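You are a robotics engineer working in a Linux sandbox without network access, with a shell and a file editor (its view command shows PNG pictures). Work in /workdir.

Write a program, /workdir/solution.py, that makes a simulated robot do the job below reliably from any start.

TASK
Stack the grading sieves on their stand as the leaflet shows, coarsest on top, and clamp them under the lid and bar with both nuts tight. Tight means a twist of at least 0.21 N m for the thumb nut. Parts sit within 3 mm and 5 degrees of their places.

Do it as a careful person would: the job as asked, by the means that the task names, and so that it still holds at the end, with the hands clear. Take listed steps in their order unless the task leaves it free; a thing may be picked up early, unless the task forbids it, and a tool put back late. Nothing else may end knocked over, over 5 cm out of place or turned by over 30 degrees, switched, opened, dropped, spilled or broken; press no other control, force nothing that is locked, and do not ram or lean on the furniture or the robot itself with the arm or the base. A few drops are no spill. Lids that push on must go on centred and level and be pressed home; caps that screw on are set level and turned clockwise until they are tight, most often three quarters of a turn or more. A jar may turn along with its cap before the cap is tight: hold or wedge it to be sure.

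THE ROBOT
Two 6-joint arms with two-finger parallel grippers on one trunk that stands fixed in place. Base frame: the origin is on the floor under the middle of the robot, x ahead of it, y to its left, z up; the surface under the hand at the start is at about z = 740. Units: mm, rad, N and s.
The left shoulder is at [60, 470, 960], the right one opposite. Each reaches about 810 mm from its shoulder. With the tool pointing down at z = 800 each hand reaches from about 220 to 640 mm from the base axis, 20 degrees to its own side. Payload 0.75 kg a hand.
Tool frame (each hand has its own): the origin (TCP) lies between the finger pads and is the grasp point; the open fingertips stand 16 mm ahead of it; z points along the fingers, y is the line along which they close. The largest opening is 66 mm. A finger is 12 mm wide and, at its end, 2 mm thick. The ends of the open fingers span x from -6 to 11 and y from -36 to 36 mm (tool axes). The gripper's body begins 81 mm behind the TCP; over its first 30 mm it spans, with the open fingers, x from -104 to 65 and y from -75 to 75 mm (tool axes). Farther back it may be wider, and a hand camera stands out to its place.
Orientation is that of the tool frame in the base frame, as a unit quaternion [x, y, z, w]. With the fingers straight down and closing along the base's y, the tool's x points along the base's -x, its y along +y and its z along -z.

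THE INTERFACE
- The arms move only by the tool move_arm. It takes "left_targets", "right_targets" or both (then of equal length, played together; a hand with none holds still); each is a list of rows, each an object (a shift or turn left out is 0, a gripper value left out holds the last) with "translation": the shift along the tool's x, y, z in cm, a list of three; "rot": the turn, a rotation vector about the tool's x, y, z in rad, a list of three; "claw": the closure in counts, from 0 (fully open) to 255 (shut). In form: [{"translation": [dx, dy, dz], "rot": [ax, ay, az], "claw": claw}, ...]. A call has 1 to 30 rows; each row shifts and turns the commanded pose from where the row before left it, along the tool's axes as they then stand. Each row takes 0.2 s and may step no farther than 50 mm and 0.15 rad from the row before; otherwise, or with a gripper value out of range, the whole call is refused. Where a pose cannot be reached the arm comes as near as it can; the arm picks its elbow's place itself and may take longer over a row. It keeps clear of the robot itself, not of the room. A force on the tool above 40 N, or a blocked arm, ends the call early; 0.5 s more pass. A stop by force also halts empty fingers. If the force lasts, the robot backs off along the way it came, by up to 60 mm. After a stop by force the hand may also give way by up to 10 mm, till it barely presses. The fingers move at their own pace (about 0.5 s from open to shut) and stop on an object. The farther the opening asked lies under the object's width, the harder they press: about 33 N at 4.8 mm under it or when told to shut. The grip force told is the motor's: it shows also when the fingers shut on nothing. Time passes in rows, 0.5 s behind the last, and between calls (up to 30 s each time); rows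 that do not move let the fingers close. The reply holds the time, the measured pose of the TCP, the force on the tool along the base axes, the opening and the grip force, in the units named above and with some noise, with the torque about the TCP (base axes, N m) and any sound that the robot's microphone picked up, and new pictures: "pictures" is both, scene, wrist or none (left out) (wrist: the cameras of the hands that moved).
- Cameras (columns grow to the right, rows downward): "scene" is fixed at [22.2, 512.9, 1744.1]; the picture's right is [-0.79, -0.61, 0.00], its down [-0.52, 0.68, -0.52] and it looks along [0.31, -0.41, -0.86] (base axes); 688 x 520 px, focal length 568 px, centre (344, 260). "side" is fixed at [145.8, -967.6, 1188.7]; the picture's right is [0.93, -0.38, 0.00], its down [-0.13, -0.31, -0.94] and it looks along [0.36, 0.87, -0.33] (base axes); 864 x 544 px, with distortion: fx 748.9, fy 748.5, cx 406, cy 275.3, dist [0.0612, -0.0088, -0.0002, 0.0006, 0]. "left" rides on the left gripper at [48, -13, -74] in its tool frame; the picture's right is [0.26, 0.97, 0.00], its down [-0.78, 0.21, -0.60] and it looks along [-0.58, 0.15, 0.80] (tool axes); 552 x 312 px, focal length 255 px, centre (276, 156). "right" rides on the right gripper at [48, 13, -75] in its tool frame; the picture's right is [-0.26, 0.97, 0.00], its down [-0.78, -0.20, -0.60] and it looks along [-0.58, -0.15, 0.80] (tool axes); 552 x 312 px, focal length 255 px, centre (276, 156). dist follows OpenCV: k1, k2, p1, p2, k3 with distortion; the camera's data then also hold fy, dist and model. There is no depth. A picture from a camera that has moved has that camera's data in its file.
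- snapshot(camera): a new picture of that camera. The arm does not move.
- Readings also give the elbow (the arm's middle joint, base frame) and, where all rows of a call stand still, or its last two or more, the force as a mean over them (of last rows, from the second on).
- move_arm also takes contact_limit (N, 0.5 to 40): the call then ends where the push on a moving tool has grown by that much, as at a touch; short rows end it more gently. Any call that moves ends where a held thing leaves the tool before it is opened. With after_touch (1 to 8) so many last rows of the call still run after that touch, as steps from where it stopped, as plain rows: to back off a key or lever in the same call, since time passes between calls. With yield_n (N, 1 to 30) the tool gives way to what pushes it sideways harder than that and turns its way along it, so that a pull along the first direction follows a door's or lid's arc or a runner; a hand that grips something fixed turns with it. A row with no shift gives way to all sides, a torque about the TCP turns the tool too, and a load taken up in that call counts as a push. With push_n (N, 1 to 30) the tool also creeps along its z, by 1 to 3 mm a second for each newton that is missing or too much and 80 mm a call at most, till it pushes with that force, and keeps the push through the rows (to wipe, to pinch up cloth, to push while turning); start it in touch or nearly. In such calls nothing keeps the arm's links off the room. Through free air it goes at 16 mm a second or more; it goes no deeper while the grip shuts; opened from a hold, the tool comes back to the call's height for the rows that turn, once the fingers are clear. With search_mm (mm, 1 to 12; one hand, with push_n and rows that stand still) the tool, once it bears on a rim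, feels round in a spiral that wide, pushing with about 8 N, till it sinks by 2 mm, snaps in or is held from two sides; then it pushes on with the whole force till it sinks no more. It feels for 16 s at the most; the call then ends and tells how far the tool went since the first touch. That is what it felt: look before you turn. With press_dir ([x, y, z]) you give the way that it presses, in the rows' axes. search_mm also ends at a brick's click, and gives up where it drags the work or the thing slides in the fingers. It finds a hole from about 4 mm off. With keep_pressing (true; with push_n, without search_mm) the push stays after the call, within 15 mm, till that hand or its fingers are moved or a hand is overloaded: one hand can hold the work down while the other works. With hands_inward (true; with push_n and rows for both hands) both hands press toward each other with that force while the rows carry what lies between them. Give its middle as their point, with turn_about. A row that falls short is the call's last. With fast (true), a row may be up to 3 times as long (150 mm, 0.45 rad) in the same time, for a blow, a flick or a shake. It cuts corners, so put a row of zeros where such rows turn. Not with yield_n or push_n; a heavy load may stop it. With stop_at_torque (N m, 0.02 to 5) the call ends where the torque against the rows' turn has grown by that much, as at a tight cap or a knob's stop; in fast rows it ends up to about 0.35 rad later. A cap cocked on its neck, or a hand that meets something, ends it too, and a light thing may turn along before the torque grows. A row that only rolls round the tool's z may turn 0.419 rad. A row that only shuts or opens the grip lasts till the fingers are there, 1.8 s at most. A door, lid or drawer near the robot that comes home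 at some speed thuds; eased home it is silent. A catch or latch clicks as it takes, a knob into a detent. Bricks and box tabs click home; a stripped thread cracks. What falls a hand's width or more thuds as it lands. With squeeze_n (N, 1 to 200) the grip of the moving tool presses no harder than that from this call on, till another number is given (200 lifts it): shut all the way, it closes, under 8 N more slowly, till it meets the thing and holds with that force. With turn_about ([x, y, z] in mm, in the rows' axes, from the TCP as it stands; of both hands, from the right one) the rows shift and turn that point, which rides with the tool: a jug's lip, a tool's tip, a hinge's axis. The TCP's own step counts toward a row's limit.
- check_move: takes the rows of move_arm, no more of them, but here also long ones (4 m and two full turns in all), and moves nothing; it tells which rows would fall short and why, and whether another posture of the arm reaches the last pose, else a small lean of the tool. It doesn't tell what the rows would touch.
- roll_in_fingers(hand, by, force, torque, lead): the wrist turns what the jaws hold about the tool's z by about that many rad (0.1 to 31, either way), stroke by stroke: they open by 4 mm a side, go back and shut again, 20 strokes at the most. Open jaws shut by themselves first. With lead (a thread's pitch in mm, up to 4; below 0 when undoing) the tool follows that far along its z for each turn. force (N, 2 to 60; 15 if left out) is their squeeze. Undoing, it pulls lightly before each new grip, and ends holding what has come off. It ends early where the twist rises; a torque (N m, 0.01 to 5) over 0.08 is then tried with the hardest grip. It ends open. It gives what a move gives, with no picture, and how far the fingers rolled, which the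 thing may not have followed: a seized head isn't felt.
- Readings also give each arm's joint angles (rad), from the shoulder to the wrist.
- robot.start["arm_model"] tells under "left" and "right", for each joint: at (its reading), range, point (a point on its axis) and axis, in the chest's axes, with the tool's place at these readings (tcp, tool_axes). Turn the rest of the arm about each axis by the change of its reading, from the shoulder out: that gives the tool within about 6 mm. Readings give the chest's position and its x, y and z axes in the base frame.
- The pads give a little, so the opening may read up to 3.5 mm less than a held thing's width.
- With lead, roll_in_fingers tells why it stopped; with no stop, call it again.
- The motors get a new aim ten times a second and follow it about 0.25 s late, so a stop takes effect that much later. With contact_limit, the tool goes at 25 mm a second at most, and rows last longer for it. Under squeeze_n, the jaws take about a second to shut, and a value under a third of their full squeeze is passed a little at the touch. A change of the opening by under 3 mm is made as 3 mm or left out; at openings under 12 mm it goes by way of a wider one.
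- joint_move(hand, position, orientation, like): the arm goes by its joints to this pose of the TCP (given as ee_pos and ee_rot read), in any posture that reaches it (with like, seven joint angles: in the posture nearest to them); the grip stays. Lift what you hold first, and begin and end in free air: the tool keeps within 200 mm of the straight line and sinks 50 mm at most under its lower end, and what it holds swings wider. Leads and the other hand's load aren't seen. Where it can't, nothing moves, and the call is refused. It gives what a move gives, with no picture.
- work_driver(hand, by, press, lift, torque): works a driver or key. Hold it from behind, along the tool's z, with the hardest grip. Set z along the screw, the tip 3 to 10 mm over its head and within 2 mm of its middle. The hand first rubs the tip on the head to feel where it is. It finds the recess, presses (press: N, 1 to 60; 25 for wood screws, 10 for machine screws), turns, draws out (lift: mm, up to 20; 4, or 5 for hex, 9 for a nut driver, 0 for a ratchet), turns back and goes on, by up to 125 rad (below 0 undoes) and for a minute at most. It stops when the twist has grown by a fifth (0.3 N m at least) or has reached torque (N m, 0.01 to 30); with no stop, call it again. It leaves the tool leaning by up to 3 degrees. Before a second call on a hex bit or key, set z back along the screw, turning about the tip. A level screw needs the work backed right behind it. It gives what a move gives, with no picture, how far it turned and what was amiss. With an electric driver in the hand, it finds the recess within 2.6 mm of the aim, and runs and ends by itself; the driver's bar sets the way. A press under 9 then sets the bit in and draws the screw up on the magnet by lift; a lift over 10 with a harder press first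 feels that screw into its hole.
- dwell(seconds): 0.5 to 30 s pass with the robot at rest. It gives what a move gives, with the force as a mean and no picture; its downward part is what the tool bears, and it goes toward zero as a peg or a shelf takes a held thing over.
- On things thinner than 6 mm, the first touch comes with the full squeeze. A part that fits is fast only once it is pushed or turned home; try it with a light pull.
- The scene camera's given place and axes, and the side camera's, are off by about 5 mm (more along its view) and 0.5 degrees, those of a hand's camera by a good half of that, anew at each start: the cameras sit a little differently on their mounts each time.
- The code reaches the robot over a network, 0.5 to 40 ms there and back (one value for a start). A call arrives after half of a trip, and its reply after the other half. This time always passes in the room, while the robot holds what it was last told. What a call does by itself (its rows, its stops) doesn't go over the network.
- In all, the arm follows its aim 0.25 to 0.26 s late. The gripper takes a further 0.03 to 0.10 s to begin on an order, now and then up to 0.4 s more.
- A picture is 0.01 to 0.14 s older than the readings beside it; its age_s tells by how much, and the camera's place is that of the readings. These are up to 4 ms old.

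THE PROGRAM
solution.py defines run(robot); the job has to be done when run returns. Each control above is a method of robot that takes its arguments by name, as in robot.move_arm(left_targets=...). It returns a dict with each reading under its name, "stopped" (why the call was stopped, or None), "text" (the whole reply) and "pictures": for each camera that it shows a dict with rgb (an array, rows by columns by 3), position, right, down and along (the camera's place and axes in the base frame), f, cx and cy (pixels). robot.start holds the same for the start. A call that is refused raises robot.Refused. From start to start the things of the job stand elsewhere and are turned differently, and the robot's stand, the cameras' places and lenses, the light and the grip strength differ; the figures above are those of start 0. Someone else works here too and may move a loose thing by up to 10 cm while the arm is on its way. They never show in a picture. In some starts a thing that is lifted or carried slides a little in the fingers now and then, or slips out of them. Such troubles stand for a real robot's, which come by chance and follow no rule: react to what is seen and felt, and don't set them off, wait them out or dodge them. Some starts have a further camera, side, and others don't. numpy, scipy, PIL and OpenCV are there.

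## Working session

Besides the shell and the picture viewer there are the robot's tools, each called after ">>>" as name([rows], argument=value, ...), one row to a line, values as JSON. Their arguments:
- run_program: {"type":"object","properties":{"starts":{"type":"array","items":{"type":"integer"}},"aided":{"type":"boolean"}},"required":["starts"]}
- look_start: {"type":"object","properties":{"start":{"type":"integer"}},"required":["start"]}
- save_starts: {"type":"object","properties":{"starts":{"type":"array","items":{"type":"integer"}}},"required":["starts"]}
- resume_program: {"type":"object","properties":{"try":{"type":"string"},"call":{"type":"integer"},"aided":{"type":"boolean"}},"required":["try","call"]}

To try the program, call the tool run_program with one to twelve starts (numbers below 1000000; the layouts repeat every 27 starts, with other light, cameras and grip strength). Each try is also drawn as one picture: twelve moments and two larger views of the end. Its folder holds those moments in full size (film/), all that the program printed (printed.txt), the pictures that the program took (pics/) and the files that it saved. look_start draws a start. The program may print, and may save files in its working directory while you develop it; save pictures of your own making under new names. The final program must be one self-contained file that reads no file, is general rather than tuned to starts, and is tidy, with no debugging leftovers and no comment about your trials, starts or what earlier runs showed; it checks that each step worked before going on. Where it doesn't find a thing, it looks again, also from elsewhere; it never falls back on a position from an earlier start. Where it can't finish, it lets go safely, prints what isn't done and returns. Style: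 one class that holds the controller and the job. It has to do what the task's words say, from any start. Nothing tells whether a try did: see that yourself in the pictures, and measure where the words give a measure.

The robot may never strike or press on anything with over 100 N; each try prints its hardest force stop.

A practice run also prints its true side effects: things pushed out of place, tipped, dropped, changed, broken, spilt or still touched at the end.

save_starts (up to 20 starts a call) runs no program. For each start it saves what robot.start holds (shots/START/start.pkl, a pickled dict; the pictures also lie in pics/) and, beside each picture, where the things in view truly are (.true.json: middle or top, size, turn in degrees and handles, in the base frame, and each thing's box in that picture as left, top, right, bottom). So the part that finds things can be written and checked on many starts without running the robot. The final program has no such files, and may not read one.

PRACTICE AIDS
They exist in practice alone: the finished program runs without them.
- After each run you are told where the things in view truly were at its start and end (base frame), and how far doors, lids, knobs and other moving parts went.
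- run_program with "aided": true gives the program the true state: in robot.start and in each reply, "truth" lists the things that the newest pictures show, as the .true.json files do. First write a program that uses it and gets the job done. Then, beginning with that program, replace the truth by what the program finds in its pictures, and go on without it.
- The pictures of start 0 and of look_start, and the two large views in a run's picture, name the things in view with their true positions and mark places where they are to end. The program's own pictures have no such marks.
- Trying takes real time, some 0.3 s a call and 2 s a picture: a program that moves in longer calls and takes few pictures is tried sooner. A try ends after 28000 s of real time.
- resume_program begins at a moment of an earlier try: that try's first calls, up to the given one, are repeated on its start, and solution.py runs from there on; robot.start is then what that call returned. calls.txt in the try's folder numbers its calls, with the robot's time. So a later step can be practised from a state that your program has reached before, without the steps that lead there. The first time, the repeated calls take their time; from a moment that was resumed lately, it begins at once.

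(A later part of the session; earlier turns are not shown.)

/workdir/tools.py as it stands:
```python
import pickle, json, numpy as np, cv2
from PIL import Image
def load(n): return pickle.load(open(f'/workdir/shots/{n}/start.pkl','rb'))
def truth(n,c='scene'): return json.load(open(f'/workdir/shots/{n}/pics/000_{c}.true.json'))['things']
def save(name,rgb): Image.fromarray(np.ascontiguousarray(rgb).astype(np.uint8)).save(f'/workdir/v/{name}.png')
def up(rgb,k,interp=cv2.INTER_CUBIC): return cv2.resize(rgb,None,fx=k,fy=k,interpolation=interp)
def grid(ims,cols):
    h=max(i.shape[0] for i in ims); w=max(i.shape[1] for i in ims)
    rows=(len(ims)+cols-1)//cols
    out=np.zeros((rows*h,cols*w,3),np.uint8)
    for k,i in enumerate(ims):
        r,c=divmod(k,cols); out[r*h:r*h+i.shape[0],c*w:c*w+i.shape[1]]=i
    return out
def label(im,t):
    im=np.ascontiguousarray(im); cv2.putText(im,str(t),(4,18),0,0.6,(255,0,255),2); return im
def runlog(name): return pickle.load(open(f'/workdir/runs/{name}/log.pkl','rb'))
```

View /workdir/runs/038_start323/film.png

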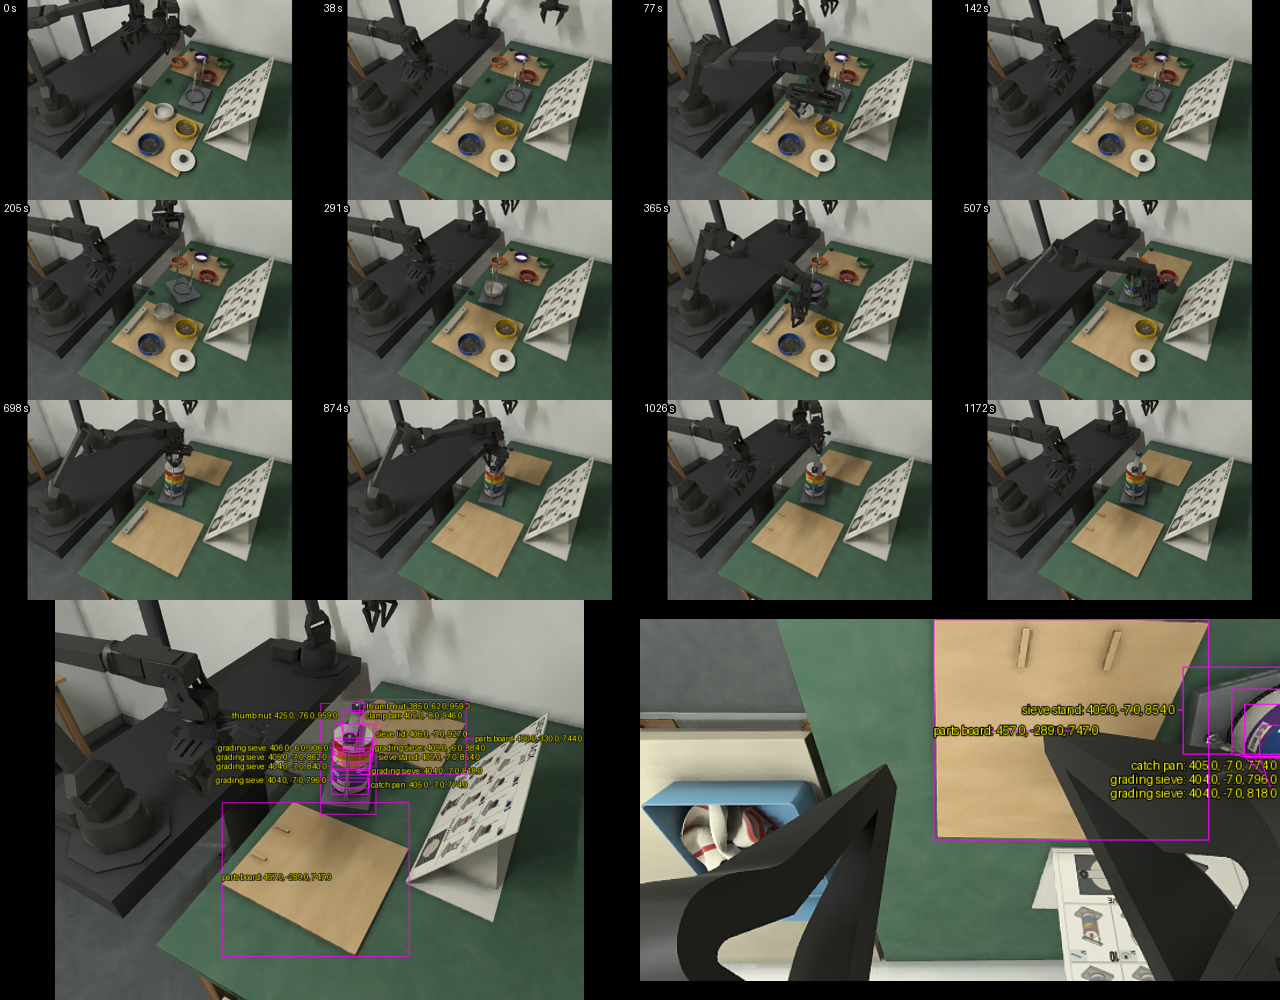

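```bash
cd /workdir; python - <<'E'
from tools import *
import glob
ims=[]
for r in sorted(glob.glob('runs/038_*')):
    f=sorted(glob.glob(r+'/film/*.png'))[-1]
    ims.append(label(cv2.resize(np.array(Image.open(f).convert('RGB')),(688,520),interpolation=cv2.INTER_AREA),r[-3:]))
save('a',grid(ims,4))
E
grep -n -B14 -A3 "met something on its way" src/c_motion.py; awk '{ $1="";$2="";$3=""; print }' runs/038_start323/calls.txt | sort | uniq -c | sort -rn | head; for r in runs/038_*; do echo $r $(grep -ci -E "stop|block|thud|left the" $r/calls.txt); done; sed -n 1,16p src/h_job.py >/dev/null; grep -n -A18 "def tighten" src/h_job.py
```

```text
    647    move_arm
     18    joint_move
      1    snapshot
runs/038_start281 0
runs/038_start306 0
runs/038_start307 0
runs/038_start310 0
runs/038_start313 0
runs/038_start316 0
runs/038_start318 0
runs/038_start323 0
runs/038_start324 0
runs/038_start326 0
runs/038_start327 0
runs/038_start328 0
325:    def tighten(self, nut):
326-        """Run a nut down in long strokes, then tighten it in short slow ones, in which the fingers cannot slide off."""
327-        arm = self.nearest_arm(nut.place)
328-        self.take_turn(arm)
329-        self.set_fingers(arm, OPENING['nut'])
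330-        self.hand_over(arm)
331-        self.travel(arm, self.over_nut(arm, nut, 22))
332-        self.see_nut(arm, nut)
333-        self.move(arm, [self.over_nut(arm, nut, rise) for rise in (20, 0)], 8.0)
334-        self.centre_camera(arm, nut)
335-        for _ in range(18):
336-            if self.stroke(arm, nut, STROKE, 0.2, SNUG) and self.stroke(arm, nut, 0.4, 0.04, TIGHT):
337-                nut.tight = nut.place[2] < self.layers[-1].place[2] + BAR[2] + 4
338-                break
339-        self.move(arm, [self.over_nut(arm, nut, 24)], 15.0)
340-        if not nut.tight:
341-            raise RuntimeError(f'the {nut.name} does not run down tight')
342-
343-    def clamp(self):
```

View /workdir/v/a.png

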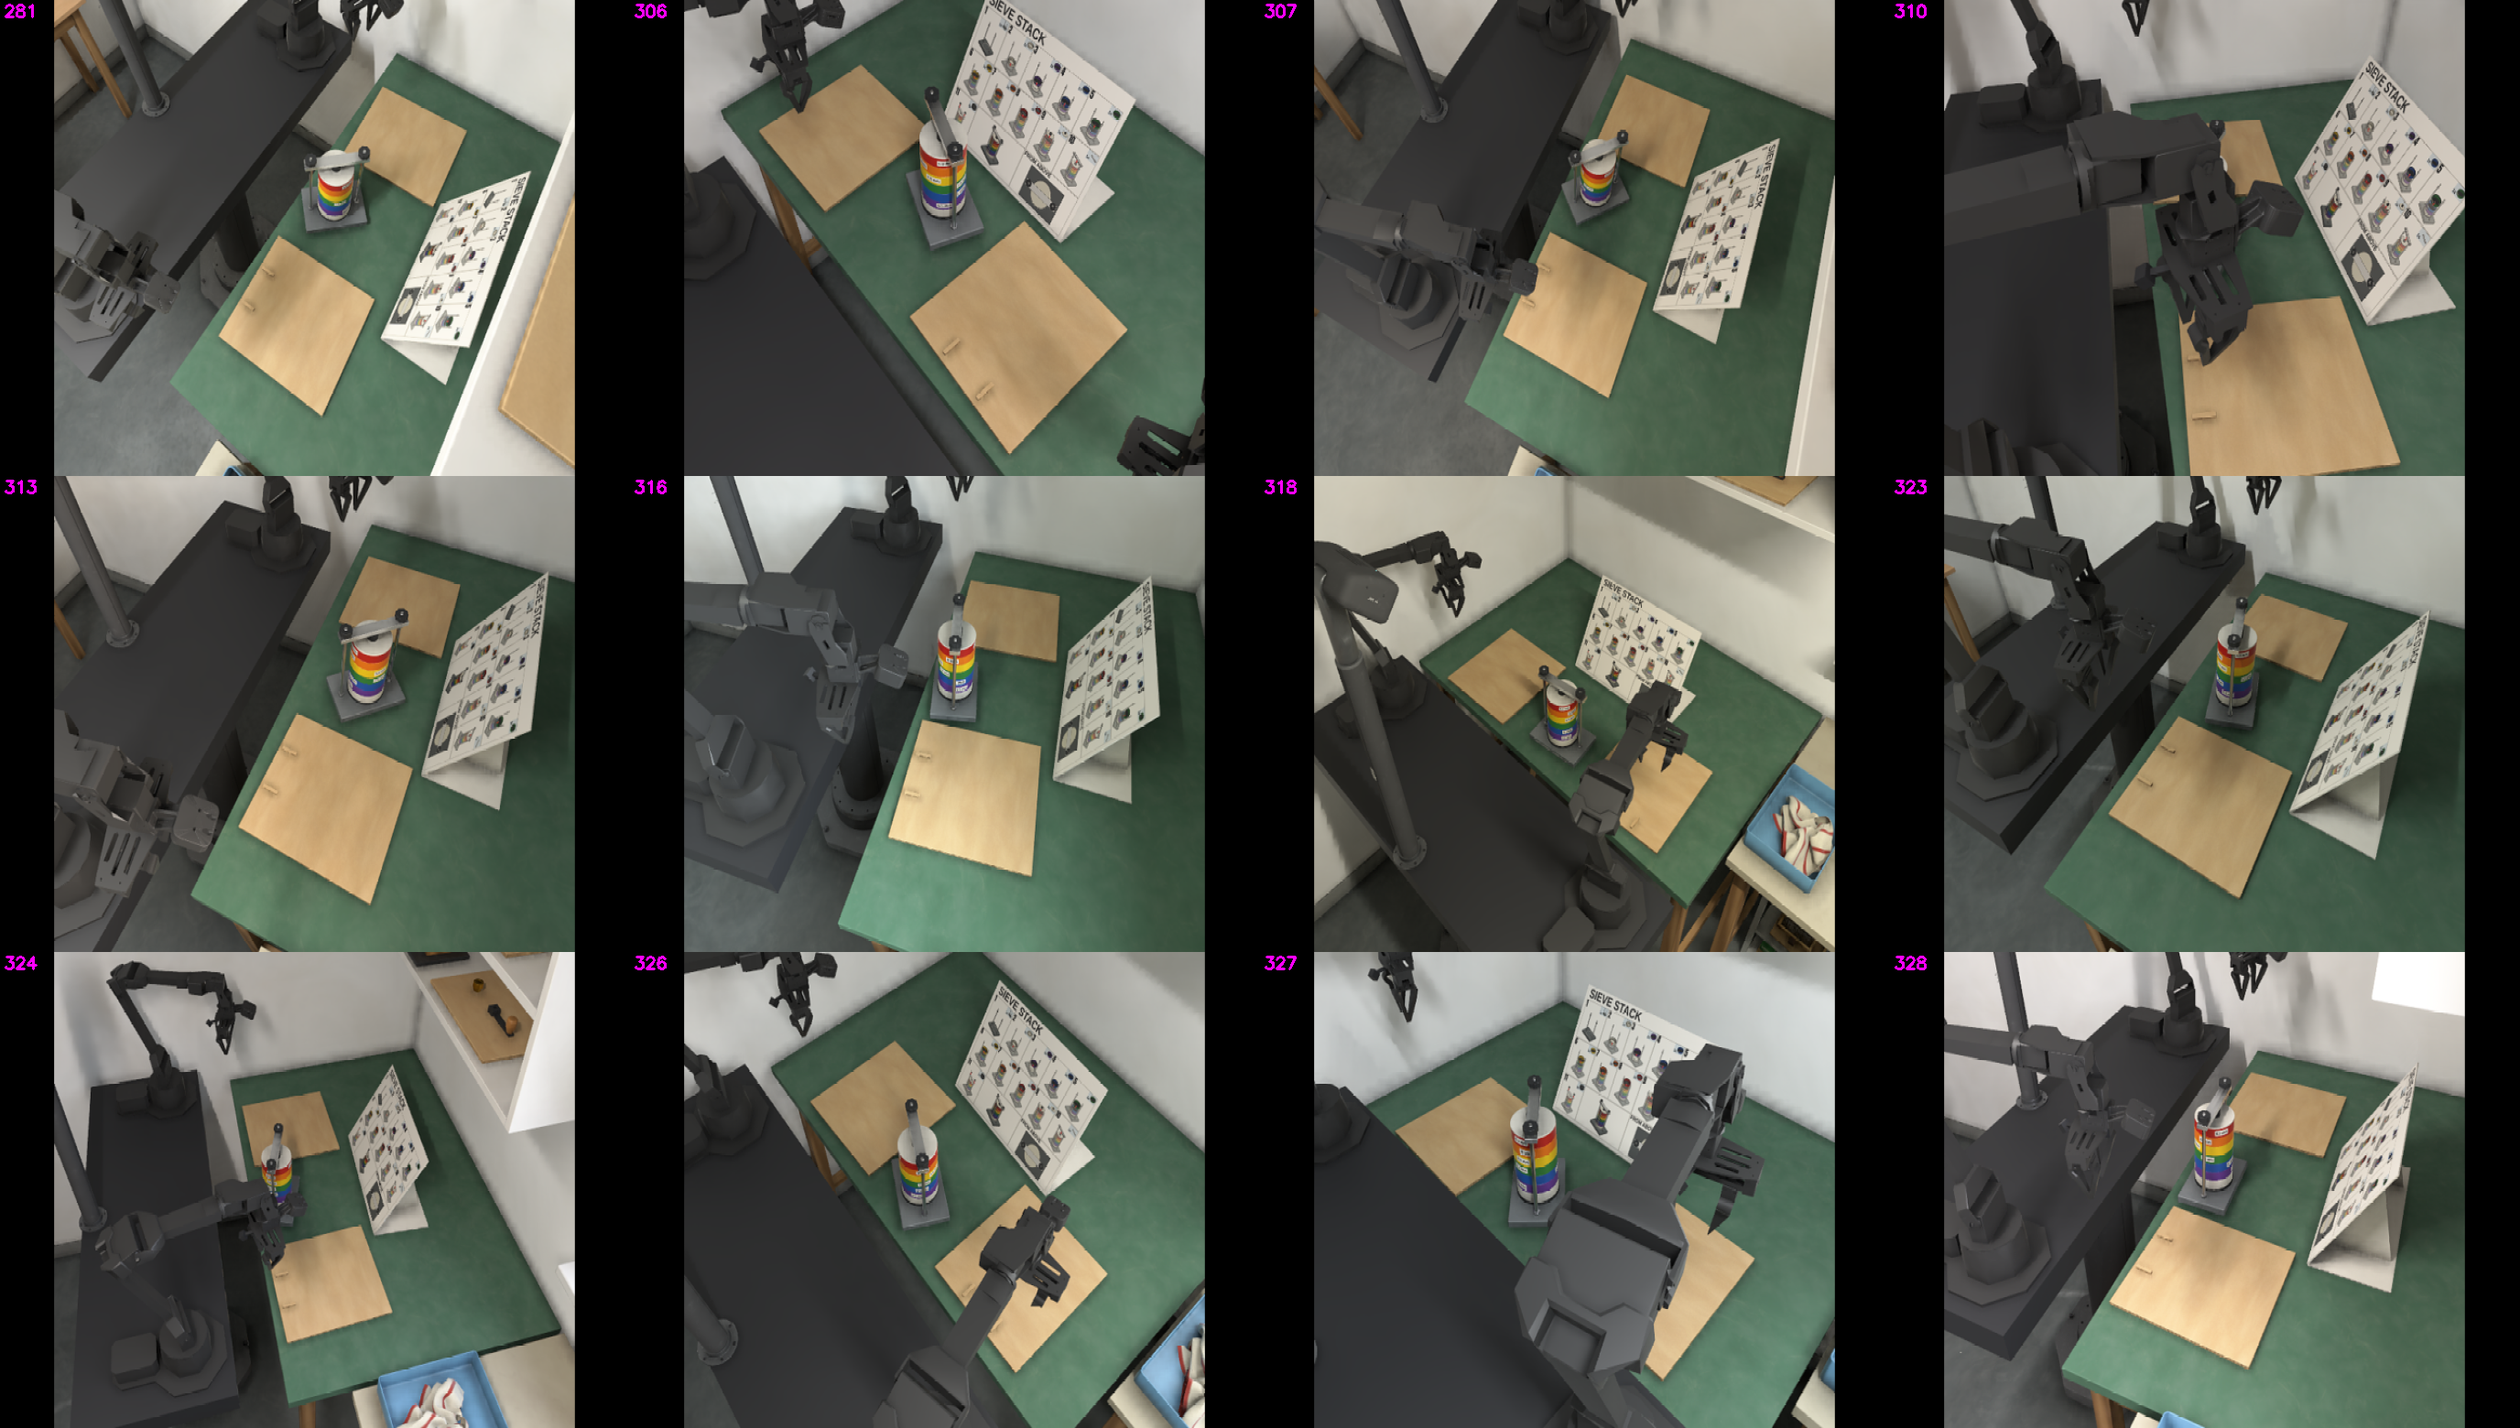

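```bash
cd /workdir; python - <<'E'
from tools import *
import glob
fs=sorted(glob.glob('runs/038_start310/film/*.png'))[-4:-1]+sorted(glob.glob('runs/038_start310/pics/*_left.png'))[-12::4]
save('a',grid([label(np.array(Image.open(f).convert('RGB')),f.split('/')[-1]) for f in fs],3))
E
grep -n -B12 -A2 "met something" solution.py; grep -n -E "^import|^from|open\(|truth|pickle|TIGHT *=|TIGHT,|SNUG" solution.py; grep -n -i -E "#.*(trial|earlier|start [0-9]|debug|todo)" solution.py; sed -n 1,14p solution.py; tail -24 solution.py
```

```text
1107-            gaps = self.gaps(arm, joints, prisms, self.opening(arm), carried)
1108-            tcps, tools = forward(arm, joints)
1109-            steps = np.r_[0, np.linalg.norm(np.diff(tcps, axis=0), axis=1)]
1110-            run = np.c_[steps.cumsum()]
1111-            brink = (60 - at_cells(self.room.inside, tcps + tools @ carried.place)).clip(0, 80) if carried else 0 * steps
1112-            wanted = np.minimum(np.minimum(gaps[0] + 0.2 * run, gaps[-1] + 0.2 * (run[-1] - run)), 32)
1113-            blocked = (gaps < np.minimum(gaps[0], gaps[-1]).clip(None, 0) - 3).any()
1114-            rated.append((blocked, steps @ (1 + brink / 15) + 60 * (wanted - gaps).max(), way))
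1115-        blocked, _, way = min(rated, key=lambda rating: rating[:2])
1116-        if blocked:
1117-            raise RuntimeError(f'the {arm.name} arm has no clear way')
1118-        if not self.move(arm, way, 28.0 if carried else 42.0):
1119:            raise RuntimeError(f'the {arm.name} arm met something on its way')
1120-
1121-    def go(self, arm, place, axes):
--
1223-                return
1224-        self.park(self.arms[1])
1225-        if not self.locate(part, [self.overlook()]):
1226-            raise RuntimeError(f'the {part.name} is nowhere to be seen')
1227-
1228-    # ----- taking and setting down -----
1229-
1230-    def enter(self, arm, place, axes):
1231-        """Go to a pose, the last of the way sideways if it lies between the posts."""
1232-        if self.on_stand(place) and place[2] < TABLE + STUD + 10:
1233-            self.go(arm, place + 70 * self.way_out(arm, place), axes)
1234-            if not self.slide(arm, place, axes):
1235:                raise RuntimeError(f'the {arm.name} hand met something at the stand')
1236-        else:
1237-            self.go(arm, place, axes)
--
1258-                raise RuntimeError(f'the {part.name} was not at its place')
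1259-            part.place, part.axes = fit.place, fit.axes
1260-            if fit.axes[:, 2] @ plan.taken[:, 2] < np.cos(0.3):
1261-                raise RuntimeError(f'the {part.name} lies otherwise than it seemed')
1262-        self.grasp(part, plan, 45)
1263-
1264-    def grasp(self, part, plan, rise):
1265-        arm = plan.arm
1266-        tcp, tool = self.grip_pose(arm, part, part.place, part.axes, plan.lean)
1267-        tcp = tcp + min(self.scrape(part, part.place, part.axes, tcp, tool), 3.5) * UP
1268-        self.settle(arm, tcp - 26 * tool[:, 2], tool, 2.0, 5.0)
1269-        if not self.slide(arm, tcp, tool):
1270:            raise RuntimeError(f'the fingers met something at the {part.name}')
1271-        self.poise(arm, tcp, tool, 1.5, 1.5)
1272-        tcp, tool = self.pose(arm)
5:from types import SimpleNamespace
7:import cv2
8:import numpy as np
9:from scipy import ndimage
10:from scipy.spatial.transform import Rotation
159:SNUG, TIGHT = 0.14, 0.23        # the torques (N m) that end running a nut down, and tightening it
1935:            if self.stroke(arm, nut, STROKE, 0.2, SNUG) and self.stroke(arm, nut, 0.4, 0.04, TIGHT):
"""Stack the grading sieves on their stand and clamp them under the lid and bar.

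Lengths are in mm, angles in rad, and places in the robot's base frame.
"""
from types import SimpleNamespace

import cv2
import numpy as np
from scipy import ndimage
from scipy.spatial.transform import Rotation

UP = np.array([0.0, 0.0, 1.0])
DEG = np.pi / 180

        try:
            step()
        except Exception as trouble:
            print('Setback:', trouble)
            return str(trouble)

    def work(self):
        """Do the job, taking it up again after each setback that has not come too often; leave the hands empty and clear."""
        setbacks = [self.attempt(self.carry_on)]
        while setbacks[-1] is not None and len(setbacks) < 25 and setbacks.count(setbacks[-1]) < 5:
            setback = self.attempt(self.recover)
            setbacks.append(setback if self.held else self.attempt(self.carry_on))
        if setbacks[-1] is not None:
            self.attempt(self.recover)
            self.attempt(self.put_down)
        for arm in self.arms:
            self.attempt(lambda: self.park(arm))
        undone = [f'the {part.name} is not in place' for part in self.parts if not part.seated]
        undone += [f'the {nut.name} is not tight' for nut in self.nuts if not nut.tight]
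        print('Not done: ' + '; '.join(undone) if undone else 'The sieves are stacked and clamped.')


def run(robot):
    SieveStacker(robot).work()
```

View /workdir/v/a.png

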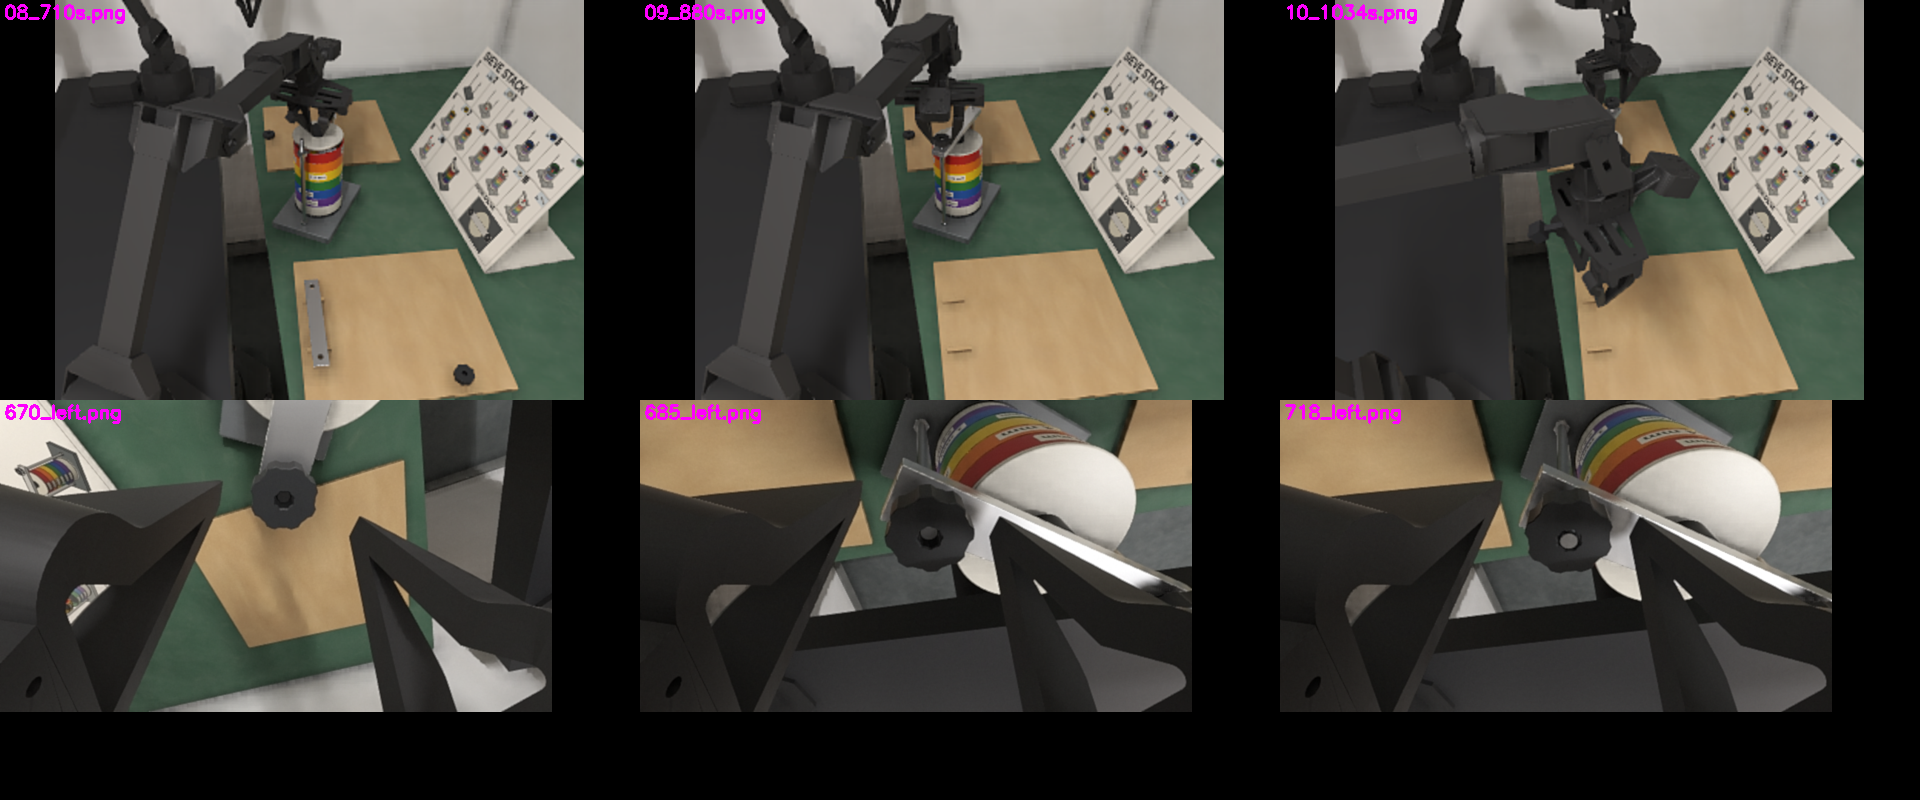

